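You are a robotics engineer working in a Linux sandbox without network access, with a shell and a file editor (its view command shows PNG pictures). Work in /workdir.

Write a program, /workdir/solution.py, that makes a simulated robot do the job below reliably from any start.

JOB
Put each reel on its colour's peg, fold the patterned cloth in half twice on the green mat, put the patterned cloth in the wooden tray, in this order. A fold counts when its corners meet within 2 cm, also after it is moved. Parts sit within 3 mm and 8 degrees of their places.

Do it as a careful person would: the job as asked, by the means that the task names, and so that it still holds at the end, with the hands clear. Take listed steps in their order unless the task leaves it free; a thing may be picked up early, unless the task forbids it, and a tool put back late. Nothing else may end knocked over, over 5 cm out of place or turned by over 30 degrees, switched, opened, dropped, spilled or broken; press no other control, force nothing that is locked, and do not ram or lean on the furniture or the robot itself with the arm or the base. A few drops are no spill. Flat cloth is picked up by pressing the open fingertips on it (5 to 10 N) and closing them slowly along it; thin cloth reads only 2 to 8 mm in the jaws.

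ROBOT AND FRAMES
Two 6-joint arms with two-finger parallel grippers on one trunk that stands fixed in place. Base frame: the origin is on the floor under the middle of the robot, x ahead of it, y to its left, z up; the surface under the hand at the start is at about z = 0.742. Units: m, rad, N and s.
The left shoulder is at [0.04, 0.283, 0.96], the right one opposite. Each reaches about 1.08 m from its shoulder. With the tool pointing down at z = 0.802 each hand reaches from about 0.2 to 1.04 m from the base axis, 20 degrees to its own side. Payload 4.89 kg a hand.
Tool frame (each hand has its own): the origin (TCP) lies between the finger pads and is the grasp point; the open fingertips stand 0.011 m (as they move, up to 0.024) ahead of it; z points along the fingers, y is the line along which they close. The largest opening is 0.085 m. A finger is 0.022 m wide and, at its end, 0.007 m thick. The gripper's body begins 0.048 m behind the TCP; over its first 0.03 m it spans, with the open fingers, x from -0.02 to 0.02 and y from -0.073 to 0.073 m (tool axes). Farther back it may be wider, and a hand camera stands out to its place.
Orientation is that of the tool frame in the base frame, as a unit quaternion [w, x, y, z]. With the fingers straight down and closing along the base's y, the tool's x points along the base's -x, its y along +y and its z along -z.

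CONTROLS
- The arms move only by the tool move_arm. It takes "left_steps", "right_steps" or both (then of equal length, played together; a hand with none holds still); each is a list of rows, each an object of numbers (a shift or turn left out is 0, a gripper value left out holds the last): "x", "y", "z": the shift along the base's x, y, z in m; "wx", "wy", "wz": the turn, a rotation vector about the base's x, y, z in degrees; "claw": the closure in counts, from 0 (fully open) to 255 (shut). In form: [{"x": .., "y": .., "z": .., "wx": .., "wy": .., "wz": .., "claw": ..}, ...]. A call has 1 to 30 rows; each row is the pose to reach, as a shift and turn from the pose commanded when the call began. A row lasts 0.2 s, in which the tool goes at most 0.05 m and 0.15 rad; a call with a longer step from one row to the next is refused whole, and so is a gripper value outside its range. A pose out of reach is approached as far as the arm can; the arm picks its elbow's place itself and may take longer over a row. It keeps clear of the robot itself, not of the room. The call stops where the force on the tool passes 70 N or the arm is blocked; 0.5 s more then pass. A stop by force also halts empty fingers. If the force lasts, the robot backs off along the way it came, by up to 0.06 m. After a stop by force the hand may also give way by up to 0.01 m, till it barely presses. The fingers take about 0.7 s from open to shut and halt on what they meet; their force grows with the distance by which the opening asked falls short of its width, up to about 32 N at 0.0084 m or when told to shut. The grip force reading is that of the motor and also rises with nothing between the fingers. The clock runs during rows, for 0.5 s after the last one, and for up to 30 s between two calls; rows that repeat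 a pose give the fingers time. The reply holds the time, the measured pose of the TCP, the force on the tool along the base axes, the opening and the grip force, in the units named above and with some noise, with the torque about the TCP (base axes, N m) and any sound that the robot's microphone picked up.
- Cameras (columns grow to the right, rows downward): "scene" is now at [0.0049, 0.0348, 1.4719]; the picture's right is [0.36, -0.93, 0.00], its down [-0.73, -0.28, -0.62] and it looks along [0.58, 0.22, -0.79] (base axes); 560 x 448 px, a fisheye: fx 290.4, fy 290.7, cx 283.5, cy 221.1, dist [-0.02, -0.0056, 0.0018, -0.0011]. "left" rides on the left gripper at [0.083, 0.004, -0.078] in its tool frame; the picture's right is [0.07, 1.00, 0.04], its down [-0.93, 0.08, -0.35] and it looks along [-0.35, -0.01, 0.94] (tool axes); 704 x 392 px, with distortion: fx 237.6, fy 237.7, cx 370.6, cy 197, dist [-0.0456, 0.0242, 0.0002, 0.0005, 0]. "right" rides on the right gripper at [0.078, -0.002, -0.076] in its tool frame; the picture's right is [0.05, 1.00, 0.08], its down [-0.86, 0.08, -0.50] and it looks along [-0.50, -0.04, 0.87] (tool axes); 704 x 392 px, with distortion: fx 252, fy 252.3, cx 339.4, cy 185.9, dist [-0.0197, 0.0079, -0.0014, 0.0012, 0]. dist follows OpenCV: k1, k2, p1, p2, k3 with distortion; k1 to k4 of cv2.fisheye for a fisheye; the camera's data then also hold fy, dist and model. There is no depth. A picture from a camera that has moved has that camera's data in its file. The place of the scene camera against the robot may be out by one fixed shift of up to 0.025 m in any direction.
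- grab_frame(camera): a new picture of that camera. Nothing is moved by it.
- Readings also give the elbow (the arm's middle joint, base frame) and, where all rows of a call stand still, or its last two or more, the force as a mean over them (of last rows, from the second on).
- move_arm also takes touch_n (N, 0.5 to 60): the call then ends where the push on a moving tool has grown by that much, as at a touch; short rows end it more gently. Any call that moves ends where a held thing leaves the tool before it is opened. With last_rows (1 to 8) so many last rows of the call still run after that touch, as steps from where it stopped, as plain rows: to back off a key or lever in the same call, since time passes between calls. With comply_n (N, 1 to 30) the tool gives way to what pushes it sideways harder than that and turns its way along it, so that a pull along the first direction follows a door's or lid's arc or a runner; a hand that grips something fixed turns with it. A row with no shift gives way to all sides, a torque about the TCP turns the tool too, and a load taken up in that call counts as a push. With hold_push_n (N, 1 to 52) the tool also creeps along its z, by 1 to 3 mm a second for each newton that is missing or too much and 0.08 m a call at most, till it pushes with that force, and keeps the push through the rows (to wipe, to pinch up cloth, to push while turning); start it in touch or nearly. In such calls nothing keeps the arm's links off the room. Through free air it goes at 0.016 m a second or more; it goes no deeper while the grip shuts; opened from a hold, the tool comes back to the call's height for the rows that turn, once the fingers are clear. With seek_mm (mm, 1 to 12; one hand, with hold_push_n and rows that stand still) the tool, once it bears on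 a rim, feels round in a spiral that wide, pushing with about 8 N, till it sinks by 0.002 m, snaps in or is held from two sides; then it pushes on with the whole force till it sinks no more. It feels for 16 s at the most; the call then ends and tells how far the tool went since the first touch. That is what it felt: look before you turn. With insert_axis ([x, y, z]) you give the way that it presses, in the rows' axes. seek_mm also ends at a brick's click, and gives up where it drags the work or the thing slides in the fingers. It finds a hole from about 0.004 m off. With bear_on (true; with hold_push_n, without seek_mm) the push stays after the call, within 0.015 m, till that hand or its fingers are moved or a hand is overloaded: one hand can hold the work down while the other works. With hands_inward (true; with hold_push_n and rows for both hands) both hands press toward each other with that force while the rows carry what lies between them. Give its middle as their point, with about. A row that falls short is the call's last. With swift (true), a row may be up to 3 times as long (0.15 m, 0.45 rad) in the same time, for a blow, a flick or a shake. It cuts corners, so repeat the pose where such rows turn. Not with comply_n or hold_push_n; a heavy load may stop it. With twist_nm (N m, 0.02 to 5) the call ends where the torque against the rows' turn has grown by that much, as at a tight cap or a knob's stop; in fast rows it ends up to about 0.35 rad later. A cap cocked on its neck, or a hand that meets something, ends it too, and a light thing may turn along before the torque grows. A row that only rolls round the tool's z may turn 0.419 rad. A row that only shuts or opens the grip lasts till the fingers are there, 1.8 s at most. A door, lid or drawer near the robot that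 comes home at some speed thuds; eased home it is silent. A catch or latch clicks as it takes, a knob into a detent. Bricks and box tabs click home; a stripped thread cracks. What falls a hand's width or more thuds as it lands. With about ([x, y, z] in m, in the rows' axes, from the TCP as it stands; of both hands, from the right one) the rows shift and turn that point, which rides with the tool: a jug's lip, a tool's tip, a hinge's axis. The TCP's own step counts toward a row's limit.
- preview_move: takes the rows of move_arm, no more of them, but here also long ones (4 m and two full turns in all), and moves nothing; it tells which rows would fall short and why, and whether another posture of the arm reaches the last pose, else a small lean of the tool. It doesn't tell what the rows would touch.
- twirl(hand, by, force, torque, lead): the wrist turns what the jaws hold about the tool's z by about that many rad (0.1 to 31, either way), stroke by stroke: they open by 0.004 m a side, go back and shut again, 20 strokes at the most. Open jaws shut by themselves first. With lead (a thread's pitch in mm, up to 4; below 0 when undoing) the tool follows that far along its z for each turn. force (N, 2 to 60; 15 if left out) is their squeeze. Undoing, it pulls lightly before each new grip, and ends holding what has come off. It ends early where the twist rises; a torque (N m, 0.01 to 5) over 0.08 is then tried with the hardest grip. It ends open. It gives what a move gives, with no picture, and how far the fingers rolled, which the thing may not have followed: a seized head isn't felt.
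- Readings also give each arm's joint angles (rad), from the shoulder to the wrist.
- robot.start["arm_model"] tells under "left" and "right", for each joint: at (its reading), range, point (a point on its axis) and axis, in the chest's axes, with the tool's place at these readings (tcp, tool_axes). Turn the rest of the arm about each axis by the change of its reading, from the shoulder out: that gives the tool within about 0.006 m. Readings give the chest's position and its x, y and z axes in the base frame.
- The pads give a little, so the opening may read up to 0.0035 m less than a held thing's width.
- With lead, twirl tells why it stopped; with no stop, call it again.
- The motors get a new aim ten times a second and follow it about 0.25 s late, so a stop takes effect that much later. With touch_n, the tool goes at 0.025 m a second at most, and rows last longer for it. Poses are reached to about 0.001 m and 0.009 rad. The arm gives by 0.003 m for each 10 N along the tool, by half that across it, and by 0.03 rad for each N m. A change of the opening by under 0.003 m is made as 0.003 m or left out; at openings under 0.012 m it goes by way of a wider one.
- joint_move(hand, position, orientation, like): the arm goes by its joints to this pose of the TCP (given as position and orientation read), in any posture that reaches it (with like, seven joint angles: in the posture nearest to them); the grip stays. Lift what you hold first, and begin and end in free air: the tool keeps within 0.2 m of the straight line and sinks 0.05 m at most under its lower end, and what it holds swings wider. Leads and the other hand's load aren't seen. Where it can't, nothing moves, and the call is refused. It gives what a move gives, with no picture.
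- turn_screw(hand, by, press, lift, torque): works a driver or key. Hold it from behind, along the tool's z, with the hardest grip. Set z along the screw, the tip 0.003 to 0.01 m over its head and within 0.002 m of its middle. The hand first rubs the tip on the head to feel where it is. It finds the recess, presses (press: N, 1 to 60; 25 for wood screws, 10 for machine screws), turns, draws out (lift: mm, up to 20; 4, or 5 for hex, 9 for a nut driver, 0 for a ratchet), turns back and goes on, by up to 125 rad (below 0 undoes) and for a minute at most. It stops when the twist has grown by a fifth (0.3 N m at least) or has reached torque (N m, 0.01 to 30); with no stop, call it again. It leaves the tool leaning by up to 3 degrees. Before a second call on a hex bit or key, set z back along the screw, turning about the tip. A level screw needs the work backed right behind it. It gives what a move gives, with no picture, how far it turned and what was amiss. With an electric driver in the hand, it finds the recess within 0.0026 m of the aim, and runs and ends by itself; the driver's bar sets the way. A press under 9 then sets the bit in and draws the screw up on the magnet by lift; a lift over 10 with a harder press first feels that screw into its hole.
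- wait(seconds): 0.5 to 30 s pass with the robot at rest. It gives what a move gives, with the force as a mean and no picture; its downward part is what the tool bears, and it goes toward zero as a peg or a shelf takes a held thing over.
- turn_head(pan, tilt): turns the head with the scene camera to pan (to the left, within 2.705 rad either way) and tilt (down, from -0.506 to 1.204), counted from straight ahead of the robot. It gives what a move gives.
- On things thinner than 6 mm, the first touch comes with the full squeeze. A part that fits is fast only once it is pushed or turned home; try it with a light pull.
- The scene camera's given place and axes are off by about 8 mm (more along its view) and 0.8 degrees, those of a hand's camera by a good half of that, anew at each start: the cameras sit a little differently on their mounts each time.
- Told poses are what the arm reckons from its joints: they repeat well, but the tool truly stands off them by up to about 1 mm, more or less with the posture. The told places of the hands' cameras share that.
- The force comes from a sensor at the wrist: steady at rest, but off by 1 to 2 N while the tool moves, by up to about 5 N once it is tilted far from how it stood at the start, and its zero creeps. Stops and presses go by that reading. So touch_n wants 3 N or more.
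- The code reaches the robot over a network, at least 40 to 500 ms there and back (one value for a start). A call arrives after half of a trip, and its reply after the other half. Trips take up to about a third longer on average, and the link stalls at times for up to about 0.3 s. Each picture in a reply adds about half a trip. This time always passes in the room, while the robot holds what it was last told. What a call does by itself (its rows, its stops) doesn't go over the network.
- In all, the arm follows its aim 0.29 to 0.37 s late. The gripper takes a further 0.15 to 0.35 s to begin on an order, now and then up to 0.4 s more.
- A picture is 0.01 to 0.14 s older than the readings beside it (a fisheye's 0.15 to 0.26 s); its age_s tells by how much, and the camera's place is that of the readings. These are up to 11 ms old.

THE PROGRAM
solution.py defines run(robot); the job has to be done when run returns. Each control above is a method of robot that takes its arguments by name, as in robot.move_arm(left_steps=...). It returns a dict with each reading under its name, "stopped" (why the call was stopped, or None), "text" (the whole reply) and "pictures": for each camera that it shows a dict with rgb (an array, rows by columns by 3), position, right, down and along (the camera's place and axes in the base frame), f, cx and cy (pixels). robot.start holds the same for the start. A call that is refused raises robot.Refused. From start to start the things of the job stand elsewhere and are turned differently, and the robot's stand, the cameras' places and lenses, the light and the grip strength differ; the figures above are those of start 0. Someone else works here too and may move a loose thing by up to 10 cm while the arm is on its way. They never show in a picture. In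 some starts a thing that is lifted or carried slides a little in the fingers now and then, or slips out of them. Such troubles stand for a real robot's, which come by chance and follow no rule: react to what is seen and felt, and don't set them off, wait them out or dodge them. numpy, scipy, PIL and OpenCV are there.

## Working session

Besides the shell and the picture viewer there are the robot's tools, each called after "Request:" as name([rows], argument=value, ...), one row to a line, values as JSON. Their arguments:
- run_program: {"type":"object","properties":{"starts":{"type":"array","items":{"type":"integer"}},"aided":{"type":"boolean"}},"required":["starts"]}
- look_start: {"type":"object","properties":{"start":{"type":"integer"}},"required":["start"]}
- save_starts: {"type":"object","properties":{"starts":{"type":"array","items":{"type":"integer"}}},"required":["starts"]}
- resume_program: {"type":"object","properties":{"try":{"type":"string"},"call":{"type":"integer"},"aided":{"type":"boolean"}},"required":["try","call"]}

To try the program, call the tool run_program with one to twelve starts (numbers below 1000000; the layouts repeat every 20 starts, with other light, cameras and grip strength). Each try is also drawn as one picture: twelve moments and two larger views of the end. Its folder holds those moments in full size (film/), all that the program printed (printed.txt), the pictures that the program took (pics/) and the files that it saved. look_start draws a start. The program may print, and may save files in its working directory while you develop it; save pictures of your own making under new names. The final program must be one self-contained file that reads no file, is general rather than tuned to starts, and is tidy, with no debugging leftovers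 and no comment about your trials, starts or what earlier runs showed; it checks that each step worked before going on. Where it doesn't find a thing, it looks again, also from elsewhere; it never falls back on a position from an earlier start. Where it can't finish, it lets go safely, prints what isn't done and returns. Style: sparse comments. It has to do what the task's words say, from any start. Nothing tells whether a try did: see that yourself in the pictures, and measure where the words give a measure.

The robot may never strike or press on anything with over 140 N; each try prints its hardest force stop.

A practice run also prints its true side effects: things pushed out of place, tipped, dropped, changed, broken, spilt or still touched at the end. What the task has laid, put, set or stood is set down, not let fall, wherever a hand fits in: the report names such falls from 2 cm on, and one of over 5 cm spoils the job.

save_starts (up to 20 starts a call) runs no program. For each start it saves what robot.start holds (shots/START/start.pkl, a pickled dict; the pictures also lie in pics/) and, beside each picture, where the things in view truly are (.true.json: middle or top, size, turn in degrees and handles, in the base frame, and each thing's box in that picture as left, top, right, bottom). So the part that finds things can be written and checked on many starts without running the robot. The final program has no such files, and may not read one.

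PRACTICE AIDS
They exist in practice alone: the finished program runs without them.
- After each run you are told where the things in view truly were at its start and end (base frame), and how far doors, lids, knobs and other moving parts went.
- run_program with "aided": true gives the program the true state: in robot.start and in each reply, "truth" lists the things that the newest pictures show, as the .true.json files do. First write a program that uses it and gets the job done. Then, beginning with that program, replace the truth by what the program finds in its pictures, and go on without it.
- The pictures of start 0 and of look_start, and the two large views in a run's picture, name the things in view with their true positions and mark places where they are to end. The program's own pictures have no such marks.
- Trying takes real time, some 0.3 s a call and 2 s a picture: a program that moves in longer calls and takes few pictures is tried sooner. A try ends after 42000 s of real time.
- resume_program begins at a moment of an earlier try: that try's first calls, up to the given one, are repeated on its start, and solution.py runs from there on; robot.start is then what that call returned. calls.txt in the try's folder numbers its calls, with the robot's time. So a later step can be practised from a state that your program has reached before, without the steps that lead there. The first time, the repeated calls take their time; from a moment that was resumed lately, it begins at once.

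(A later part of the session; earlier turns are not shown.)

View /tmp/m.png

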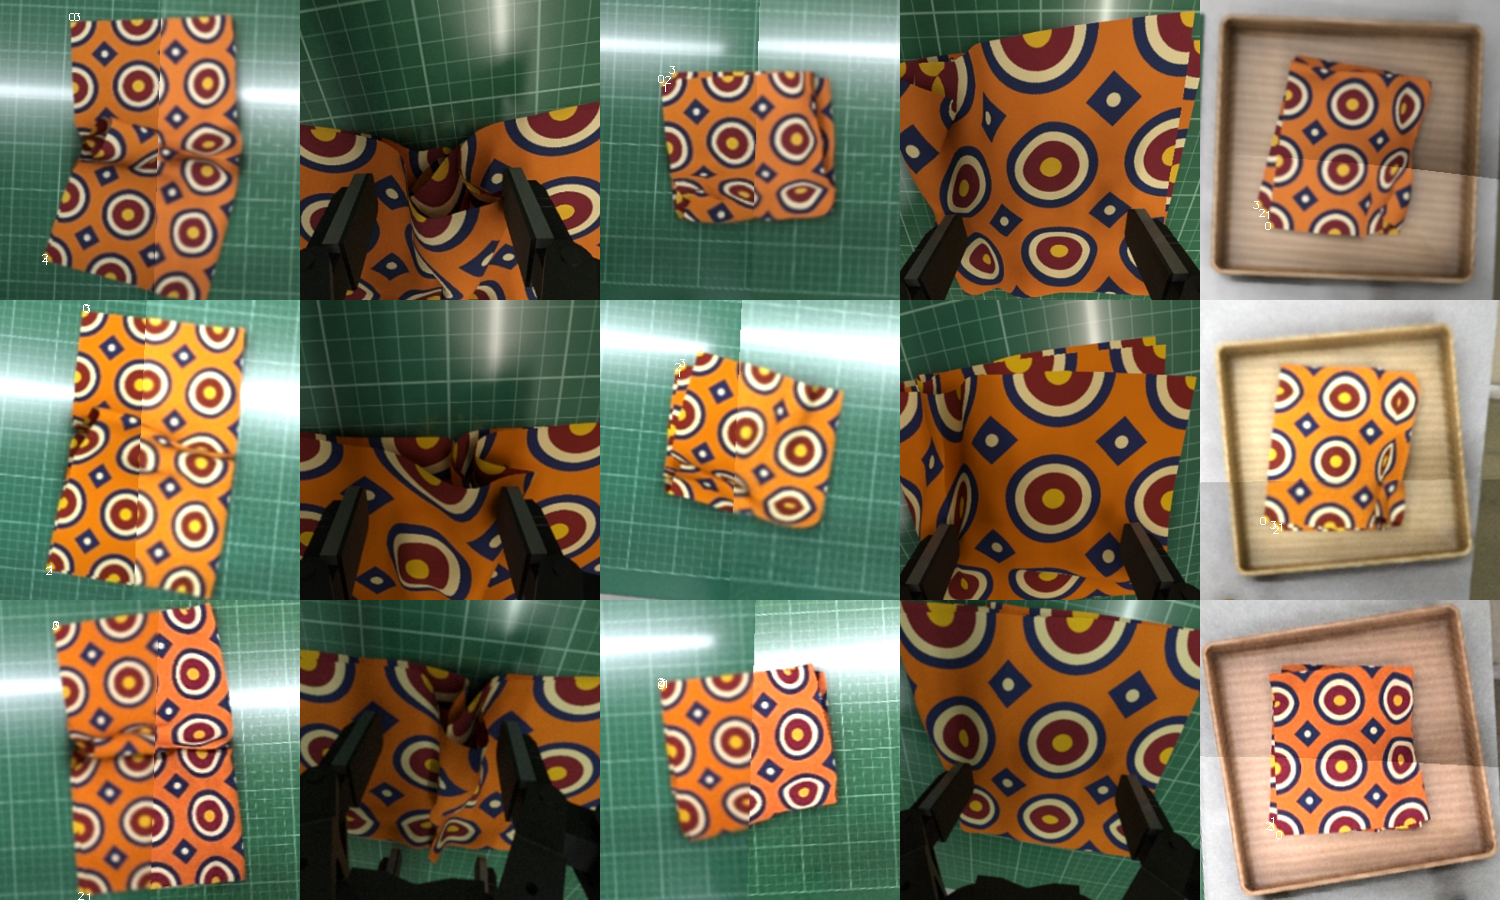

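```bash
cd /workdir && ls && wc -l src/*.py && diff -r src src_060 && cat src/a_head.py src/b_arms.py
```

```text
__pycache__
crop.py
dev
ed.py
ld.py
lg.sh
logs.sh
mont.py
pics
q.py
runs
shots
show.py
side.py
solution.py
src
src_024
src_028
src_045
src_060
start0
t1.py
t10.py
t11.py
t12.py
t13.py
t14.py
t15.py
t16.py
t17.py
t2.py
t3.py
t4.py
t5.py
t6.py
t7.py
t8.py
t9.py
var.sh
   60 src/a_head.py
   80 src/b_arms.py
   75 src/c_view.py
  272 src/d_see.py
  484 src/e_job.py
  971 total
"""Puts the reels on their pegs, folds the cloth twice on the mat and lays it in the tray."""
from collections import namedtuple
from contextlib import suppress
from itertools import combinations, product

import cv2
import numpy as np
from scipy import ndimage
from scipy.optimize import least_squares
from scipy.spatial.transform import Rotation as Rot

HANDS = ('left', 'right')
SIDE = {'left': 1, 'right': -1}
UP = np.array([0.0, 0.0, 1.0])
ROUGH_TABLE = 0.742
OPEN = 0.085
TIP = 0.0245
CLOSING = (0.076, 0.072, 0.068, 0.063, 0.057, 0.049, 0.038, 0.025, 0.012, 0, 0, 0, 0, 0)
HUES = {'red': 357, 'yellow': 46, 'blue': 228}
REEL_HEIGHT, REEL_RADIUS, GRIP_DEPTH = 0.042, 0.015, 0.008
SEAT_HEIGHT, PEG_SPACING, RIM_HEIGHT = 0.012, 0.06, 0.031

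Aim = namedtuple('Aim', 'pos rot opening', defaults=(None, None, None))
Box = namedtuple('Box', 'centre yaw size')


class Trouble(Exception):
    pass


class Retry(Trouble):
    """A trouble after which the step can be begun again."""


def at(xy, z):
    return np.array([xy[0], xy[1], z])


def heading(yaw):
    return np.array([np.cos(yaw), np.sin(yaw), 0.0])


def apart(a, b):
    return float(np.hypot(a[0] - b[0], a[1] - b[1]))


def half_turn(yaw):
    """The heading of the same line, within a quarter turn of straight ahead."""
    return (yaw + np.pi / 2) % np.pi - np.pi / 2


def down(yaw=0.0, lean=0.0, toward=0.0):
    """Fingers down and turned by yaw, their tips leaning by lean degrees toward a heading."""
    tilt = Rot.from_rotvec(heading(toward - np.pi / 2) * np.radians(lean))
    return tilt * Rot.from_rotvec(UP * yaw) * Rot.from_quat([0, 1, 0, 0])


def tip_length(opening):
    return np.interp(opening, [0, 0.031, 0.045, 0.065, OPEN], [TIP, 0.0243, 0.0227, 0.0186, 0.011])


class Arms:
    """Straight moves of the two hands, and pictures from the cameras."""

    def __init__(self, robot):
        self.robot, self.reading = robot, robot.start
        self.aim = {hand: self.pose(hand) for hand in HANDS}
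        self.mount = {hand: np.zeros(6) for hand in HANDS}
        self.white = {camera: white_of(picture) for camera, picture in robot.start['pictures'].items()}

    def pose(self, hand):
        return Aim(np.array(self.reading[hand + '_position']),
                   Rot.from_quat(np.roll(self.reading[hand + '_orientation'], -1)), self.reading[hand + '_opening'])

    @staticmethod
    def overreach(hand, aim):
        """The level shift by which an aim lies too far from the shoulder, or too near."""
        wrist = aim.pos - aim.rot.apply(UP * 0.242) - (0.06, 0.42 * SIDE[hand], 0.96)
        farthest = np.hypot(np.sqrt(0.80 ** 2 - wrist[2] ** 2) + 0.09, 0.127)
        radius = np.hypot(*wrist[:2])
        return at(wrist, 0) * (1 - np.clip(radius, 0.28, farthest) / radius)

    def reachable(self, hand, aim):
        return aim._replace(pos=aim.pos - self.overreach(hand, aim))

    def move(self, *legs, **options):
        """Plays legs in one go; each is the hands' aims and the least number of rows to take."""
        paths = {hand: [self.aim[hand]] for hand in legs[0][0]}
        for aims, rows in legs:
            steps = {}
            for hand, aim in aims.items():
                last = paths[hand][-1]
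                shift = np.zeros(3) if aim.pos is None else aim.pos - last.pos
                turn = np.zeros(3) if aim.rot is None else (aim.rot * last.rot.inv()).as_rotvec()
                rows = int(np.ceil(max(rows, np.linalg.norm(shift) / 0.048, np.linalg.norm(turn) / 0.14)))
                steps[hand] = last, shift, turn
            for hand, (last, shift, turn) in steps.items():
                paths[hand] += [Aim(last.pos + shift * k, Rot.from_rotvec(turn * k) * last.rot, aims[hand].opening)
                                for k in np.arange(1, rows + 1) / rows]
        for first in range(1, len(paths[hand]), 30):
            part = {hand: path[first:first + 30] for hand, path in paths.items()}
            rows = {hand + '_steps': [self.row(hand, aim) for aim in path] for hand, path in part.items()}
            self.reading = self.robot.move_arm(**rows, **options)
            stop, short = self.reading['stopped'], 'out of reach' in self.reading['text']
            for hand, path in part.items():
                self.aim[hand] = self.pose(hand) if stop or short or 'hold_push_n' in options else path[-1]
            if stop and 'left the tool' in stop:
                raise Retry('something slipped out of the fingers')
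            if short:
                raise Trouble('a pose is out of reach')
            if stop and not options:
                raise Trouble(stop)
            if stop:
                return True
        return False

    def row(self, hand, aim):
        base = self.aim[hand]
        change = [*(aim.pos - base.pos), *(aim.rot * base.rot.inv()).as_rotvec(degrees=True)]
        row = dict(zip(('x', 'y', 'z', 'wx', 'wy', 'wz'), map(float, change)))
        if aim.opening is not None:
            row['claw'] = float(np.clip(255 * (1 - aim.opening / OPEN), 0, 255))
        return row

    def go(self, hand, pos=None, rot=None, opening=None, rows=1, **options):
        return self.move(({hand: Aim(pos, rot, opening)}, rows), **options)

    def travel(self, aims, clear):
        """Up to a clear height, across, and down to the aims."""
        def above(hand, aim):
            return self.reachable(hand, aim._replace(pos=at(aim.pos, max(aim.pos[2], clear))))
        self.move(({hand: above(hand, self.aim[hand]._replace(opening=None)) for hand in aims}, 1),
                  ({hand: above(hand, aim) for hand, aim in aims.items()}, 1), (aims, 1))

    def look(self, camera):
        self.reading = self.robot.wait(seconds=0.5)
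        picture = self.robot.grab_frame(camera=camera)['pictures'][camera]
        tool = self.pose(camera) if camera in HANDS else None
        return View(picture, self.white[camera], tool, self.mount.get(camera))
```

```bash
cd /workdir && cat src/c_view.py src/d_see.py
```

```text
class Grid:
    """A square of the table seen from above: columns run along x, rows along y."""

    def __init__(self, centre, half, cell):
        self.cell = cell
        self.origin = np.array(centre[:2]) - half
        steps = np.arange(int(2 * half / cell) + 1)
        self.xy = self.place(np.dstack(np.meshgrid(steps, steps)))

    def place(self, cells):
        return self.origin + np.asarray(cells, float) * self.cell

    def points(self, z):
        return np.dstack([self.xy, np.full(self.xy.shape[:2], z)])

    def disc(self, diameter):
        n = int(diameter / self.cell) // 2 * 2 + 1
        return cv2.getStructuringElement(cv2.MORPH_ELLIPSE, (n, n))


def white_of(picture):
    pixels = np.float32(picture['rgb']).reshape(-1, 3)
    pixels = pixels[pixels.max(1) < 248]
    dimmest = pixels.min(1)
    return np.median(pixels[dimmest >= np.percentile(dimmest, 90)], axis=0)


class View:
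    """A white-balanced picture and its camera; tool is the pose of the hand that carries it."""

    def __init__(self, picture, white, tool=None, mount=None):
        self.data, self.tool = picture, tool
        self.rgb = np.float32(picture['rgb']) / white
        self.remount(mount)

    def remount(self, mount):
        self.eye = np.array(self.data['position'], float)
        self.axes = np.array([self.data[k] for k in ('right', 'down', 'along')], float)
        if self.tool:
            turn = self.tool.rot
            self.eye += turn.apply(mount[:3])
            self.axes = Rot.from_rotvec(turn.apply(mount[3:])).apply(self.axes)

    def sample(self, points):
        """The colours at points in space, and which of them are in sight."""
        d = self.data
        x, y, z = np.moveaxis((points - self.eye) @ self.axes.T, -1, 0)
        x, y = x / np.maximum(z, 1e-3), y / np.maximum(z, 1e-3)
        r2 = x * x + y * y + 1e-12
        if d['model'] == 'fisheye':
            angle = np.arctan(np.sqrt(r2))
            gain = angle * np.polyval([*d['dist'][::-1], 1], angle ** 2) / np.sqrt(r2)
            x, y = x * gain, y * gain
        else:
            k1, k2, p1, p2, k3 = d['dist']
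            gain = np.polyval([k3, k2, k1, 1], r2) + 2 * (p1 * y + p2 * x)
            x, y = x * gain + p2 * r2, y * gain + p1 * r2
        col, row = np.float32(d['cx'] + d['f'] * x), np.float32(d['cy'] + d['fy'] * y)
        rows, cols = self.rgb.shape[:2]
        seen = (z > 0.01) & (r2 < 3.5) & (col > 1) & (col < cols - 2) & (row > 1) & (row < rows - 2)
        if self.tool:
            frame = self.tool.rot.as_matrix()
            eye, rays = (self.eye - self.tool.pos) @ frame, (points - self.eye) @ frame
            for face in (0.02, -0.02):
                hit = eye + rays * ((face - eye[0]) / np.minimum(rays[..., :1], -1e-6))
                between = (abs(hit[..., 1]) < self.tool.opening / 2 - 0.002) & (hit[..., 2] > -0.035)
                seen &= between | (abs(hit[..., 1]) > 0.078) | (hit[..., 2] > tip_length(self.tool.opening))
        return cv2.remap(self.rgb, col, row, cv2.INTER_LINEAR) * seen[..., None], seen

    def shift(self, points, z):
        """Points moved along their lines of sight to the height z."""
        rays = points - self.eye
        return self.eye + rays * (z - self.eye[2]) / rays[..., 2:]


def excess(image, a, b):
    """By what share of the brightness the colour channel a exceeds b."""
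    return (image[..., 'rgb'.index(a)] - image[..., 'rgb'.index(b)]) / (image.max(-1) + 0.05)


def opened(mask, kernel):
    return cv2.morphologyEx(np.uint8(mask), cv2.MORPH_OPEN, kernel) > 0


def closed(mask, kernel):
    return cv2.morphologyEx(np.uint8(mask), cv2.MORPH_CLOSE, kernel) > 0


def patches(mask, most=12):
    """The connected parts of a mask, largest first."""
    labels, _ = ndimage.label(mask)
    return [labels == k + 1 for k in np.argsort(-np.bincount(labels.ravel())[1:])[:most]]


def box_axes(yaw):
    return np.array([heading(yaw)[:2], heading(yaw + np.pi / 2)[:2]])


def box_round(points):
    angle = np.radians(cv2.minAreaRect(np.float32(points * 1000))[2])
    yaw = (angle + np.pi / 4) % (np.pi / 2) - np.pi / 4
    local = points @ box_axes(yaw).T
    return Box((local.min(0) + local.max(0)) / 2 @ box_axes(yaw), yaw, np.ptp(local, axis=0))


def outside(box, points):
    """How far points lie outside a box; negative within it."""
    return (abs((points - box.centre) @ box_axes(box.yaw).T) - box.size / 2).max(-1)


def blurred(image, grid, sigma):
    return cv2.GaussianBlur(np.float32(image), (0, 0), sigma / grid.cell)


def find_cloth(image, grid):
    """The mask of the largest patch that is both warm in colour and patterned, or None."""
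    warmth = blurred(excess(image, 'r', 'b'), grid, 0.0015)
    patterned = blurred(abs(warmth - blurred(warmth, grid, 0.008)), grid, 0.012) > 0.05
    warm = closed((excess(image, 'r', 'g') > 0.15) & (warmth > 0.2), grid.disc(0.035))
    for patch in patches(opened(warm & patterned, grid.disc(0.06)), 1):
        if patch.sum() * grid.cell ** 2 > 0.012:
            return patch
    return None


def find_mat(image, grid):
    cloth = find_cloth(image, grid)
    if cloth is None:
        return None
    green = (excess(image, 'g', 'r') > 0.15) & (excess(image, 'g', 'b') > 0)
    for patch in patches(closed(opened(green, grid.disc(0.008)) | cloth, grid.disc(0.04))):
        box = box_round(grid.xy[patch])
        if (patch & cloth).any() and (patch & green).sum() > 0.15 * patch.sum() and np.ptp(box.size) < 0.12:
            return box
    return None


def find_tray(image, grid, mat):
    wood = (excess(image, 'r', 'b') > 0.22) & (excess(image, 'r', 'g') > 0.08) & (outside(mat, grid.xy) > -0.01)
    for patch in patches(opened(ndimage.binary_fill_holes(wood), grid.disc(0.05))):
        box = box_round(grid.xy[patch])
        filled = patch.sum() * grid.cell ** 2 / box.size.prod()
        if 0.19 < box.size.min() and box.size.max() < min(0.36, 1.15 * box.size.min()) and filled > 0.85:
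            return box
    return None


def match_patches(first, second, both, half=20, search=22):
    """Pairs of cells that show the same spot in two top views."""
    span = half + search
    usable = cv2.erode(np.uint8(both), np.ones((2 * span + 1,) * 2), borderValue=0)
    pairs = []
    for row, col in np.argwhere(usable[::30, ::30]) * 30:
        patch = first[row - half:row + half + 1, col - half:col + half + 1]
        area = second[row - span:row + span + 1, col - span:col + span + 1]
        score = cv2.matchTemplate(area, patch, cv2.TM_CCOEFF_NORMED)
        _, best, _, (x, y) = cv2.minMaxLoc(score)
        if best > 0.8 and 0 < x < 2 * search and 0 < y < 2 * search:
            fine = [(a - c) / (2 * (a - 2 * b + c)) for a, b, c in (score[y, x - 1:x + 2], score[y - 1:y + 2, x])]
            pairs.append([(col, row), (col + x + fine[0] - search, row + y + fine[1] - search)])
    return np.reshape(pairs, (-1, 2, 2))


def fit_mount(views, centre):
    """The camera's error on its mount and the height of the flat cloth that make all views agree."""
    grid = Grid(centre, 0.21, 0.001)
    state = np.append(np.zeros(6), ROUGH_TABLE)

    def misfit(trial, links):
        for view in views:
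            view.remount(trial[:6])
        gaps = [np.subtract(*[view.shift(view.eye + rays @ view.axes, trial[6])[:, :2] for view, rays in link])
                for link in links]
        return np.append(np.concatenate(gaps), trial[:6] * 0.03)

    for _ in range(2):
        images, seen = zip(*[view.sample(grid.points(state[6])) for view in views])
        cloth = [closed(excess(image, 'r', 'g') > 0.15, grid.disc(0.03)) & sight for image, sight in zip(images, seen)]
        greys = [blurred(image[..., 1], grid, 0.001) for image in images]
        links = []
        for i, j in combinations(range(len(views)), 2):
            spots = np.insert(grid.place(match_patches(greys[i], greys[j], cloth[i] & cloth[j])), 2, state[6], axis=2)
            links.append([(views[k], (spots[:, n] - views[k].eye) @ views[k].axes.T) for n, k in enumerate((i, j))])
        if sum(len(link[0][1]) > 2 for link in links) < 0.6 * len(links):
            return None
        fit = least_squares(misfit, state, args=(links,), loss='soft_l1', f_scale=0.0005, x_scale=0.01)
        state = fit.x
        error = np.percentile(abs(misfit(state, links)), 80)
    return state if error < 0.0015 else None


def colour_masks(image, vivid=0.45):
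    hue, saturation, value = np.moveaxis(cv2.cvtColor(np.float32(image), cv2.COLOR_RGB2HSV), -1, 0)
    return {name: (abs((hue - centre + 180) % 360 - 180) < (35 if name == 'blue' else 22))
            & (saturation > (0.3 if name == 'blue' else vivid)) & (value > 0.04) for name, centre in HUES.items()}


def find_discs(view, colour, centre, z, half=0.2):
    """The middles of round patches like the coloured disc round a peg."""
    grid = Grid(centre, half, 0.0007)
    mask = colour_masks(blurred(view.sample(grid.points(z))[0], grid, 0.0007))[colour]
    discs = []
    for patch in patches(opened(ndimage.binary_fill_holes(mask), grid.disc(0.033))):
        rim = grid.xy[patch & ~ndimage.binary_erosion(patch)]
        fit = least_squares(lambda c: np.linalg.norm(rim - c[:2], axis=1) - c[2], [*rim.mean(0), 0.02],
                            loss='cauchy', f_scale=0.0005)
        if 0.017 < fit.x[2] < 0.027 and np.percentile(abs(fit.fun), 75) < 0.001:
            discs.append(at(fit.x, z))
    return discs


def find_pegs(discs):
    """Of the discs seen in each colour, the three that stand evenly in a row."""
    def misfit(row):
        short, other, whole = sorted(apart(*pair) for pair in combinations(row, 2))
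        return other - short + abs(whole - 2 * short) + max(abs(short - PEG_SPACING) - 0.01, 0)
    row = min(product(*discs.values()), key=misfit, default=None)
    return dict(zip(discs, row)) if row and misfit(row) < 0.02 else {}


def find_bores(view, centre, z, half=0.3):
    """The tops of upright reels: dark holes with wood all round."""
    grid = Grid(centre, half, 0.0007)
    image = blurred(view.sample(grid.points(z))[0], grid, 0.001)
    wood = (excess(image, 'r', 'b') > 0.1) & (excess(image, 'r', 'b') < 0.68) & (excess(image, 'r', 'g') < 0.42)
    light = image[..., 0]
    ring = grid.disc(0.019)
    ring -= ndimage.binary_erosion(ring)
    around = cv2.erode(light * wood, ring, borderValue=0)
    depth = (around - light) / (around + 0.1)
    bores = []
    for patch in patches(depth > 0.3):
        row, col = np.round(ndimage.center_of_mass(patch)).astype(int)
        near = np.linalg.norm(grid.xy - grid.xy[row, col], axis=-1) < 0.008
        weights = np.clip(0.75 - light[near] / around[patch].max(), 0, 0.3)
        if weights.sum() * grid.cell ** 2 > 6e-6:
            bores.append(at(np.average(grid.xy[near], axis=0, weights=weights), z))
    return bores


def thread_votes(view, top):
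    """How much of each colour shows on the side of a reel that faces the camera."""
    sight = view.eye - top
    facing = np.arctan2(sight[1], sight[0])
    points = np.array([[top + heading(facing + turn) * 0.012 - UP * drop for turn in np.linspace(-0.6, 0.6, 7)]
                       for drop in np.linspace(0.018, 0.03, 5)])
    masks = colour_masks(view.sample(points)[0])
    return np.array([mask.mean() for mask in masks.values()]) * (np.hypot(*sight[:2]) / sight[2]) ** 2


def on_own_disc(view, colour, seat):
    """Whether the disc's colour shows round the foot of a reel, on the side toward the camera."""
    sight = view.eye - seat
    turns = np.arctan2(sight[1], sight[0]) + np.linspace(-1.4, 1.4, 15)
    return colour_masks(view.sample(np.array([[seat + heading(turn) * 0.0175 for turn in turns]]))[0])[colour].mean() > 0.6


def meet(views, points):
    """Where the lines of sight through points cross, and by how much they miss."""
    def spots(z):
        return np.array([view.shift(point, z) for view, point in zip(views, points)])
    fit = least_squares(lambda z: np.subtract(*spots(z[0])) * 1000, [points[0][2]])
    return spots(fit.x[0]).mean(0), np.linalg.norm(fit.fun) / 1000


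def find_reels(views, centre, table):
    """The tops of the reels that two views both show, by colour."""
    reels = {}
    for pair in product(*[find_bores(view, centre, table + REEL_HEIGHT) for view in views]):
        if apart(*pair) < 0.025:
            top, miss = meet(views, pair)
            votes = sum(thread_votes(view, top) for view in views)
            if miss < 0.003 and 0.03 < top[2] - table < 0.065 and votes.max() > 0.02:
                reels[list(HUES)[votes.argmax()]] = top
    return reels


def find_threads(view, colour, centre, z, half=0.3):
    """Patches of thread as large as the side of a reel, each as x, y and the heading of its axis."""
    grid = Grid(centre, half, 0.001)
    image = blurred(view.sample(grid.points(z))[0], grid, 0.001)
    threads = []
    for vivid in (0.74, 0.64, 0.52):
        for patch in patches(opened(colour_masks(image, vivid)[colour], grid.disc(0.012)), 40):
            box = box_round(grid.xy[patch])
            width, length = sorted(box.size)
            solid = patch.sum() * grid.cell ** 2 > 0.75 * width * length
            new = all(apart(box.centre, thread) > 0.02 for thread in threads)
            if 0.02 < width < 0.042 and max(0.03, 1.12 * width) < length < 0.055 and solid and new:
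                threads.append(np.append(box.centre, half_turn(box.yaw + np.pi / 2 * box.size.argmax())))
    return threads


def find_fallen(views, colour, centre, table):
    """The middles of the things that two views both show like a reel on its side."""
    z = table + REEL_RADIUS
    return [at(np.mean(pair, axis=0), z) for pair in product(*[find_threads(view, colour, centre, z) for view in views])
            if apart(*pair) < 0.015]


def mosaic(views, grid, z):
    """One top view from several, each spot taken from the nearest camera that sees it."""
    images, seen = zip(*[view.sample(grid.points(z)) for view in views])
    cost = [np.linalg.norm(grid.xy - view.eye[:2], axis=-1) + 9 * ~sight for view, sight in zip(views, seen)]
    return np.choose(np.argmin(cost, axis=0)[..., None], images)


def find_outline(image, grid):
    """The cloth's four corners, from straight lines fitted to its sides."""
    cloth = find_cloth(image, grid)
    if cloth is None:
        return None
    vivid = (excess(image, 'r', 'g') > 0.15) & (excess(image, 'r', 'b') > 0.3)
    points = grid.xy[vivid & (cv2.dilate(np.uint8(cloth), grid.disc(0.016)) > 0)]
    box = box_round(points)
    lines = []
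    for k in range(4):
        axes = box_axes(box.yaw + k * np.pi / 2)
        out, along = ((points - box.centre) @ axes.T).T
        ends = np.linspace(along.min() + 0.012, along.max() - 0.012, int(np.ptp(along) / 0.024) + 1)
        parts = [np.flatnonzero((along >= a) & (along < b)) for a, b in zip(ends, ends[1:])]
        edge = [part[out[part].argmax()] for part in parts if len(part)]
        slope, offset = least_squares(lambda c: np.polyval(c, along[edge]) - out[edge], [0, np.median(out[edge])],
                                      loss='cauchy', f_scale=0.002).x
        lines.append([*(axes[0] - slope * axes[1]), -offset])
    crossings = np.cross(lines, np.roll(lines, -1, axis=0))
    return Outline(box.centre + crossings[:, :2] / crossings[:, 2:], cloth.sum() * grid.cell ** 2)


class Outline:
    """A four-sided cloth; its length runs away from the robot, its width across."""

    def __init__(self, corners, area):
        far_left, near_left, near_right, far_right = self.corners = corners
        self.centre = corners.mean(0)
        self.middle = {'left': (far_left + near_left) / 2, 'right': (far_right + near_right) / 2,
                       'near': (near_left + near_right) / 2, 'far': (far_left + far_right) / 2}
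        self.length = apart(self.middle['far'], self.middle['near'])
        self.width = apart(self.middle['left'], self.middle['right'])
        x, y = self.middle['left'] - self.middle['right']
        self.yaw = np.arctan2(-x, y)
        self.filled = area / (self.length * self.width)

    def measures(self, length, width, slack):
        return max(abs(self.length - length), abs(self.width - width)) < slack and abs(self.filled - 1) < 0.1
```

```bash
cd /workdir && sed -n 1,420p src/e_job.py
```

```text
class Job:
    def __init__(self, robot):
        self.robot = robot
        self.arms = Arms(robot)
        self.table = self.mat_top = ROUGH_TABLE
        self.mat = self.tray = self.reel_area = self.cloth_size = self.cloth_views = None
        self.reels, self.pegs = {}, {}

    @property
    def high(self):
        return self.table + 0.3

    def park(self, hand):
        spot = at(self.mat.centre + (-0.1, 0.36 * SIDE[hand]), self.high + 0.03)
        self.arms.travel({hand: self.arms.reachable(hand, Aim(spot, down(), OPEN))}, self.high)

    def look_from(self, hand, spot, height, rot, clear=0.0):
        aim = self.arms.reachable(hand, Aim(at(spot, self.table + height), rot))
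        self.arms.travel({hand: aim}, max(clear, aim.pos[2]))
        return self.arms.look(hand)

    def get_bearings(self):
        self.scan_table()
        heights = []
        for hand in HANDS:
            heights.append(self.calibrate(hand))
            self.park(hand)
        self.mat_top = np.mean(heights) - 0.001
        self.table = self.mat_top - 0.002

    def scan_table(self):
        """Rough places of the mat, the tray and the reels, from the head."""
        grid = Grid((0.75, 0.0), 0.7, 0.004)
        for head in (None, (0.0, 0.9), (-0.5, 0.9), (0.5, 0.9), (0.0, 0.6)):
            if head:
                aside = {hand: Aim(at((0.5, 0.6 * side), self.high + 0.1), down()) for hand, side in SIDE.items()}
                self.arms.travel(aside, self.high + 0.1)
                self.robot.turn_head(pan=head[0], tilt=head[1])
            image = self.arms.look('scene').sample(grid.points(self.table + 0.01))[0]
            self.mat = find_mat(image, grid)
            self.tray = self.mat and find_tray(image, grid, self.mat)
            if not self.tray:
                continue
            free = (outside(self.mat, grid.xy) > 0.01) & (outside(self.tray, grid.xy) > 0.01)
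            together = np.min([blurred(mask & free, grid, 0.06) for mask in colour_masks(image).values()], axis=0)
            if together.max() > 0.005:
                self.reel_area = grid.xy.reshape(-1, 2)[together.argmax()]
                return
        raise Trouble('the mat, the cloth, the tray or the reels are not in sight')

    def calibrate(self, hand):
        """Fits the hand's camera to views of the cloth's pattern and gives the cloth's height."""
        side = SIDE[hand]
        poses = ((down(), 0.3), (down(1.3 * side), 0.17), (down(0, 25), 0.2),
                 (down(-0.6 * side, 20, -1.3 * side), 0.2), (down(-1.57 * side), 0.22))
        for nearer in (0.05, 0.0, 0.1):
            spot = self.mat.centre - (nearer, 0)
            views = [self.look_from(hand, spot, height, rot) for rot, height in poses]
            fit = fit_mount(views, self.mat.centre)
            if fit is not None:
                self.arms.mount[hand] = fit[:6]
                return fit[6]
        raise Trouble(f'the {hand} camera gives no steady view of the cloth')

    # Reels

    def place_reels(self):
        for _ in range(12):
            loose = self.survey_reels()
            if not loose:
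                return
            fallen = [colour for colour in loose if self.reels[colour][2] < self.table + 2 * REEL_RADIUS]
            with suppress(Retry):
                if fallen:
                    self.right_reel(fallen[0])
                else:
                    self.place_reel(max(loose, key=lambda colour: self.roomiest(colour, self.reels[colour])))
            self.arms.go('right', at(self.arms.aim['right'].pos, self.table + 0.12))
            self.arms.go('right', rot=down(), opening=OPEN)
        raise Trouble('a reel does not go on its peg')

    def survey_reels(self):
        """Finds all reels and pegs, and gives the colours of the reels that are not seated yet."""
        self.reels, discs, looks = {}, {colour: [] for colour in HUES}, []
        seat = self.table + SEAT_HEIGHT
        for offset in ((0.02, 0), (0.15, 0), (-0.06, 0), (0.28, 0), (0.04, -0.1), (0.07, 0.2)):
            spot = self.reel_area + offset
            views = [self.look_from('right', spot + (0, y), 0.24, down()) for y in (0.11, -0.11)]
            looks.append((views, spot))
            self.reels.update(find_reels(views, spot, self.table))
            for view, colour in product(views, HUES):
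                discs[colour] += filter(self.off_cloth, find_discs(view, colour, spot, seat))
                top = self.reels.get(colour)
                if top is not None and top[2] > seat + 0.033 and on_own_disc(view, colour, at(top, seat)):
                    discs[colour].append(at(top, seat))
            self.pegs = find_pegs(discs)
            if self.pegs and len(self.reels) == len(HUES):
                break
        for colour, (views, spot) in product(self.pegs.keys() - self.reels.keys(), looks):
            for middle in filter(self.off_cloth, find_fallen(views, colour, spot, self.table)):
                if apart(middle, self.pegs[colour]) > 0.015:
                    self.reels.setdefault(colour, middle)
        if not self.pegs or len(self.reels) < len(HUES):
            raise Trouble('a reel or its peg is not in sight')
        self.reel_area = np.mean(list(self.pegs.values()), axis=0)[:2]
        return [colour for colour in HUES if apart(self.reels[colour], self.pegs[colour]) > 0.008]

    def off_cloth(self, spot):
        return outside(self.mat, spot[:2]) > -0.04

    def room(self, colour, spot, yaw):
        """The room beside the open fingers at a reel's place."""
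        others = [place[:2] for name, place in self.reels.items() if name != colour]
        others += [peg[:2] for peg in self.pegs.values() if apart(peg, spot) > 0.02]
        fingers = np.array(list(product((-0.011, 0, 0.011), (-0.04, -0.03, -0.022, 0.022, 0.03, 0.04))))
        points = spot[:2] + fingers @ box_axes(yaw)
        to_rim = abs(outside(self.tray, points) + 0.004).min() - 0.004
        return min(np.linalg.norm(points[:, None] - others, axis=-1).min() - REEL_RADIUS, to_rim, 0.02)

    def roomiest(self, colour, spot):
        """The most room that any turn of the hand gives, and that turn."""
        return max((self.room(colour, spot, yaw) - 0.002 * abs(yaw), yaw) for yaw in np.radians(np.arange(-90, 91, 6)))

    def close_look(self, spot, yaw, find):
        """Hovers beside a spot until the thing found there is seen from nearly straight above."""
        for _ in range(3):
            view = self.look_from('right', spot + heading(yaw) * 0.045, 0.11, down(yaw))
            found = min(find(view), key=lambda point: apart(point, spot), default=None)
            if found is None or apart(found, spot) < 0.008:
                return found
            spot = found
        return None

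    def lift_reel(self):
        """Shuts the jaws gently, then firmly, and lifts the reel between them."""
        arms = self.arms
        wide = arms.pose('right').opening
        arms.go('right', opening=wide - 0.013, rows=2)
        arms.go('right', opening=0.0, rows=3)
        if arms.pose('right').opening < 0.018:
            arms.go('right', opening=wide, rows=3)
            raise Retry('the fingers do not hold the reel')
        arms.go('right', at(arms.aim['right'].pos, self.table + 0.11), rows=4)

    def place_reel(self, colour):
        arms, known = self.arms, self.reels[colour]
        yaw = self.roomiest(colour, known)[1]
        arms.travel({'right': Aim(at(known, self.table + 0.11), down(yaw), 0.046)}, self.table + 0.11)
        top = self.close_look(known, yaw, lambda view: find_bores(view, known, known[2], 0.025))
        if top is None:
            raise Retry('the reel has been moved')
        grasp = top - UP * GRIP_DEPTH
        arms.go('right', top + UP * 0.035)
        if arms.go('right', grasp, touch_n=5):
            raise Retry('the fingers do not get round the reel')
        self.lift_reel()
        seat = self.pegs[colour]
        peg = self.close_look(seat, self.roomiest(colour, seat)[1],
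                              lambda view: find_discs(view, colour, seat, seat[2], 0.05))
        if peg is None or not self.thread_on(peg + UP * (REEL_HEIGHT - GRIP_DEPTH)):
            arms.travel({'right': Aim(grasp + UP * 0.02, down(yaw))}, self.table + 0.11)
            arms.go('right', grasp - UP * 0.003, touch_n=4)
        arms.go('right', opening=0.042, rows=3)

    def right_reel(self, colour):
        """Stands a fallen reel up in the empty tray; one that lies hemmed in is first laid there by its ends."""
        arms, known = self.arms, self.reels[colour]
        thread = self.close_look(known, 0, lambda view: find_threads(view, colour, known, known[2], 0.06))
        if thread is None:
            raise Retry('the reel has been moved')
        axis, across = thread[2], half_turn(thread[2] + np.pi / 2)
        if self.room(colour, thread, axis) < min(0.003, self.room(colour, thread, across)):
            take, put, opening = down(across), down(-np.pi / 2), 0.06
        else:
            take, put, opening = down(axis, 20, axis), down(-1.48, -70, -1.48), 0.046
        arms.travel({'right': Aim(at(thread, self.table + 0.075), take, opening)}, self.table + 0.11)
        spot = thread[:2] - take.apply(UP * 0.027)[:2]
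        arms.go('right', at(spot, self.table + 0.065))
        arms.go('right', at(spot, self.table + 0.015), touch_n=4)
        arms.go('right', arms.aim['right'].pos + UP * 0.004)
        self.lift_reel()
        spot = self.tray.centre + (-0.05, 0.04)
        arms.travel({'right': arms.reachable('right', Aim(at(spot, self.table + 0.06), put))}, self.table + 0.13)
        arms.go('right', at(arms.aim['right'].pos, self.table + 0.022), touch_n=4)
        arms.go('right', opening=arms.pose('right').opening + 0.005, rows=3)
        arms.go('right', opening=0.065, rows=3)

    def thread_on(self, home):
        """Lowers the held reel over a peg and tells whether it went down."""
        arms = self.arms
        arms.go('right', at(home, arms.aim['right'].pos[2]), rows=3)
        arms.go('right', home + UP * 0.045, rows=2)
        below = home - UP * 0.007
        for push in (dict(pos=below, touch_n=4), dict(pos=below, touch_n=8), dict(rows=2, hold_push_n=8, seek_mm=6)):
            arms.go('right', **push)
            if arms.pose('right').pos[2] < home[2] + 0.016:
                return True
        return False

    def survey_tray(self):
        for _ in range(2):
            centre = self.tray.centre
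            views = [self.look_from('right', centre + (x, 0), 0.3, down(0, lean)) for x, lean in ((-0.05, 0), (0.05, 15))]
            grid = Grid(centre, 0.35, 0.002)
            image = mosaic(views, grid, self.table + RIM_HEIGHT)
            tray = find_tray(image, grid, self.mat)
            if tray:
                self.tray = tray
                return image, grid
            self.scan_table()
        raise Trouble('the tray is not in sight')

    # Cloth

    def survey_cloth(self):
        """The outline of the cloth on the mat, seen by both hands."""
        arms, centre = self.arms, self.mat.centre
        for spread in (0.13, 0.17, 0.1):
            aims = {hand: Aim(at(centre + (0, spread * side), self.high), down(-side * np.pi / 2), OPEN)
                    for hand, side in SIDE.items()}
            for hand, aim in aims.items():
                while arms.overreach(hand, aim)[0] > 0:
                    aim.pos[0] -= 0.01
            arms.travel(aims, self.high)
            grid = Grid(centre, 0.36, 0.0015)
            self.cloth_views = [arms.look(hand) for hand in HANDS]
            image = mosaic(self.cloth_views, grid, self.mat_top + 0.003)
            outline = find_outline(image, grid)
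            if outline:
                self.mat = find_mat(image, grid) or self.mat
                return outline
        raise Trouble('the cloth is not in sight')

    def likeness(self, hand, spot):
        """How well the cloth under a hand agrees with the last survey."""
        grid, z = Grid(spot, 0.14, 0.002), self.mat_top + 0.003
        pair = [mosaic(views, grid, z) for views in ([self.arms.look(hand)], self.cloth_views)]
        both = ndimage.binary_erosion(pair[0].any(-1) & pair[1].any(-1), iterations=4)
        return np.corrcoef([blurred(excess(image, 'r', 'g'), grid, 0.005)[both] for image in pair])[0, 1]

    def touch_down(self, grips, opening, check=True):
        """Sets the open fingertips on the grips' spots."""
        def above(hand, height):
            spot, rot, _ = grips[hand]
            return Aim(spot + UP * height - rot.apply(UP * tip_length(opening)), rot, opening)
        self.arms.move(*[({hand: above(hand, height) for hand in grips}, 2) for height in (0.08, 0.03)])
        hand = next(iter(grips))
        if check and self.likeness(hand, grips[hand].pos) < 0.6:
            raise Retry('the cloth has been moved')
        for hand in grips:
            if not self.arms.go(hand, above(hand, -0.015).pos, touch_n=3):
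                raise Retry('the fingers do not meet the cloth')
        return {hand: above(hand, 0).pos for hand in grips}

    def draw_in(self, hands, narrow):
        """Closes the pressed fingertips along the cloth, going on if the call is cut short."""
        for _ in range(3):
            wide = max(self.arms.pose(hand).opening for hand in hands)
            openings = [None] * 4 + [opening for opening in CLOSING if narrow <= opening < max(wide - 0.003, 0.001)]
            with suppress(Retry):
                self.arms.move(*[(dict.fromkeys(hands, Aim(opening=opening)), 1) for opening in openings], hold_push_n=6)
                return

    def gather(self, grips, strokes, check=True):
        """Presses the fingertips on the cloth and draws it into a ridge, in strokes from wide to narrow."""
        arms = self.arms
        places = self.touch_down(grips, strokes[0][0], check)
        for k, (wide, narrow) in enumerate(strokes):
            if k:
                arms.move(({hand: Aim(arms.aim[hand].pos - UP * 0.002, opening=wide) for hand in grips}, 1))
            self.draw_in(grips, narrow)
            if narrow:
                raised = {hand: Aim(at(places[hand], arms.pose(hand).pos[2] + 0.006), grips[hand].rot) for hand in grips}
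                arms.move((raised, 2), (dict.fromkeys(grips, Aim(opening=0.04)), 1))

    def sweep(self, grips, yaw, *stations):
        """Leads the fingertips through stations: way ahead of the spots, height, lean, rows, opening."""
        self.arms.move(*[({hand: station(grip, yaw, ahead, height, lean, *opening) for hand, grip in grips.items()}, rows)
                         for ahead, height, lean, rows, *opening in stations])

    def check_hold(self, hands):
        if min(self.arms.pose(hand).opening for hand in hands) < 0.0007:
            raise Retry('the fingers do not hold the cloth')

    def slide(self, spot, yaw, *goals):
        """Presses the left hand on the cloth and slides it through goals: place, turn and rows."""
        arms = self.arms
        self.park('right')
        self.touch_down({'left': Aim(at(spot, self.mat_top), down(yaw - np.pi / 2))}, OPEN)
        z = arms.aim['left'].pos[2]
        legs = [({'left': arms.reachable('left', Aim(at(place, z), down(yaw - np.pi / 2 + turn)))}, rows)
                for place, turn, rows in goals]
        arms.move(({'left': Aim()}, 2), *legs, hold_push_n=4)
        arms.go('left', arms.aim['left'].pos + UP * 0.05, rows=2)

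    def crease_grips(self, cloth, insets, ahead=(0.0, 0.0), tilt=0.0):
        """Left and right grips on the cloth's middle line, with the cameras outward."""
        grips = {}
        for (hand, side), inset, forward in zip(SIDE.items(), insets, ahead):
            spot = cloth.middle[hand] + np.array([forward, -side * inset]) @ box_axes(cloth.yaw)
            rot = down(cloth.yaw - side * np.pi / 2, tilt, cloth.yaw - side * np.pi / 2)
            grips[hand] = Aim(at(spot, self.mat_top), rot)
        return grips

    def hang_and_lay(self, grips, yaw, hang, centre, height):
        """Lifts the cloth by its middle line so that the halves hang together, and trails it down."""
        self.check_hold(grips)
        self.sweep(grips, yaw, (0, 0.025, 0, 3))
        self.check_hold(grips)
        self.sweep(grips, yaw, (0, hang + 0.05, 15, 6))
        shift = at(centre, self.mat_top) - heading(yaw) * 0.08 - np.mean([grip.pos for grip in grips.values()], axis=0)
        for (hand, grip), extreme in product(grips.items(), ((0.29, hang + 0.05, 35), (-0.035, 0.05, 45))):
            shift -= self.arms.overreach(hand, station(Aim(grip.pos + shift, grip.rot), yaw, *extreme))
        ends = {hand: Aim(grip.pos + shift, grip.rot) for hand, grip in grips.items()}
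        self.sweep(ends, yaw, (0.29, hang + 0.05, 35, 8))
        self.sweep(ends, yaw, (0.27, hang + 0.035, 35, 1), (0.15, hang - 0.015, 30, 5),
                   (0.09, hang - 0.06, 35, 3), (0, height, 45, 6))
        self.sweep(ends, yaw, (0, height + 0.004, 45, 3, 0.016), (-0.035, height + 0.04, 45, 3), (0, 0.1, 20, 4))

    def fold_first(self):
        for _ in range(3):
            cloth = self.survey_cloth()
            self.cloth_size = self.cloth_size or max(cloth.length, cloth.width)
            grips = self.crease_grips(cloth, (0.032, 0.032), (0.001, 0.001))
            beyond = sum(self.arms.overreach(hand, station(grip, cloth.yaw, 0, 0, 0))[:2] for hand, grip in grips.items())
            if np.linalg.norm(beyond) < 0.003:
                break
            way = -beyond / np.linalg.norm(beyond)
            self.slide(cloth.centre + way * 0.1, cloth.yaw, (cloth.centre + way * 0.105 - beyond, 0, 8))
        if not cloth.measures(self.cloth_size, self.cloth_size, 0.13):
            raise Trouble('the cloth does not lie open')
        self.gather(grips, [(0.036, 0.012), (0.04, 0)])
        self.hang_and_lay(grips, cloth.yaw, cloth.length / 2 - 0.032, self.mat.centre, 0.012)

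    def nearer(self, spot, margin):
        """A place by a spot on the mat where the right hand reaches a margin farther left."""
        for step in range(11):
            place = spot - np.multiply((0.003, 0.01), step)
            if not self.arms.overreach('right', Aim(at(place + (0, margin), self.table), down())).any():
                break
        return place

    def turn_half(self):
        """Turns the halved cloth lengthwise, with its open side on the left."""
        cloth = self.survey_cloth()
        if not cloth.measures(self.cloth_size / 2, self.cloth_size, 0.02):
            raise Trouble('the first fold is not even')
        middle, turn = self.mat.centre, np.pi / 2 + self.mat.yaw - cloth.yaw
        self.slide(cloth.centre, cloth.yaw, (middle, turn, 17), (self.nearer(middle, 0), turn, 8))

    def raise_ridge(self, cloth):
        """Both layers rise together only at the first crease, so a tent lifted there leads the ridge across."""
        self.gather({'right': self.crease_grips(cloth, (0, 0.012))['right']}, [(0.036, 0.012)])
        left, right = ({hand: grip} for hand, grip in self.crease_grips(cloth, (0.035, 0.04), (-0.002, 0.002), 8).items())
        self.gather(right, [(0.04, 0)], check=False)
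        self.sweep(right, cloth.yaw, (0, 0.038, 0, 4))
        self.gather(left, [(0.08, 0.038)], check=False)
        self.sweep(right, cloth.yaw, (0, 0.012, 0, 4), (0, 0.012, 0, 3, 0.04))

    def fold_second(self):
        cloth = self.survey_cloth()
        if not cloth.measures(self.cloth_size, self.cloth_size / 2, 0.13):
            raise Trouble('the halved cloth does not lie lengthwise')
        self.raise_ridge(cloth)
        ridged = self.survey_cloth()
        grips = self.crease_grips(ridged, (0.025, 0.028), (0.0005, 0.003), 4)
        self.gather(grips, [(0.055, 0)])
        self.hang_and_lay(grips, ridged.yaw, ridged.length / 2 - 0.025, cloth.centre, 0.014)

    def turn_quarter(self):
        """Turns the folded cloth so that its last crease faces the tray."""
        cloth = self.survey_cloth()
        if not cloth.measures(self.cloth_size / 2, self.cloth_size / 2, 0.03):
            raise Trouble('the second fold is not even')
        sideways = heading(self.tray.yaw)[:2]
        goal = self.mat.centre + sideways * np.clip((self.tray.centre - self.mat.centre) @ sideways, -0.08, 0.08)
        self.slide(cloth.centre, cloth.yaw, (self.nearer(goal, 0.03), self.tray.yaw + np.pi / 2 - cloth.yaw, 20))

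    def scoop(self, edge, yaw):
        """Slides the rear finger along the mat under a bulging crease while the jaws shut."""
        grips = {'right': Aim(at(edge, self.mat_top + 0.0015), down(yaw - np.pi / 2, 12, yaw - np.pi / 2))}
        self.sweep(grips, yaw, (-0.02, 0.2, 50, 1, 0.05), rear_tip(-0.02, 0.04, 50, 3, 0.05))
        way = ((-0.02, 4, 0.05), (0.021, 4, 0.05), (0.029, 3, 0.03), (0.037, 3, 0.015), (0.045, 5, 0))
        self.sweep(grips, yaw, *[rear_tip(ahead, 0, 50, rows, opening) for ahead, rows, opening in way])
        self.sweep(grips, yaw, (0.03, 0.03, 50, 3), (-0.02, 0.055, 50, 4))

    def turn_up(self, edge, yaw):
        """Pushes a flat crease up like a hem with the rear finger's pad while the jaws shut."""
        arms = self.arms
        grips = {'right': Aim(at(edge, self.mat_top), down(yaw - np.pi / 2))}
        self.sweep(grips, yaw, rear_tip(-0.015, 0.1, 12, 1, 0.065), rear_tip(-0.015, 0.008, 12, 3, 0.065))
        hover = arms.aim['right'].pos
        arms.go('right', hover - UP * 0.02, rows=8, touch_n=3)
        level = arms.pose('right').pos[2] - hover[2] + 0.008
        way = ((0.012, 0, 5, 0.065), (0.027, 0.01, 4, 0.05), (0.035, 0.01, 3, 0.03), (0.04, 0.01, 3, 0.013),
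               (0.042, 0.01, 5, 0))
        self.sweep(grips, yaw, *[rear_tip(ahead, level + rise, 12, rows, opening) for ahead, rise, rows, opening in way])
        self.sweep(grips, yaw, (0.03, 0.03, 25, 3), (-0.02, 0.055, 50, 4))

    def take_crease(self):
        """Takes the folded cloth by its last crease and gives its outline."""
        for take in (self.turn_up, self.scoop, self.turn_up, self.scoop):
            cloth = self.survey_cloth()
            self.park('left')
            self.survey_tray()
            with suppress(Retry):
                take(cloth.middle['right'], cloth.yaw + np.pi / 2)
                self.check_hold(['right'])
                return cloth
            self.let_go()
        raise Trouble('the fingers do not get hold of the folded cloth')

    def trail_into_tray(self):
        """Draws the cloth by its crease over the rim, so that its corners stay together."""
        last = 0.025 - self.take_crease().width / 2
        tray = self.tray
        yaw = tray.yaw + np.pi / 2
        end = {'right': Aim(at(tray.centre, self.table + 0.005), down(tray.yaw, 12, tray.yaw))}
        self.sweep(end, yaw, (tray.size[1] / 2 + 0.02, 0.055, 50, 8))
```

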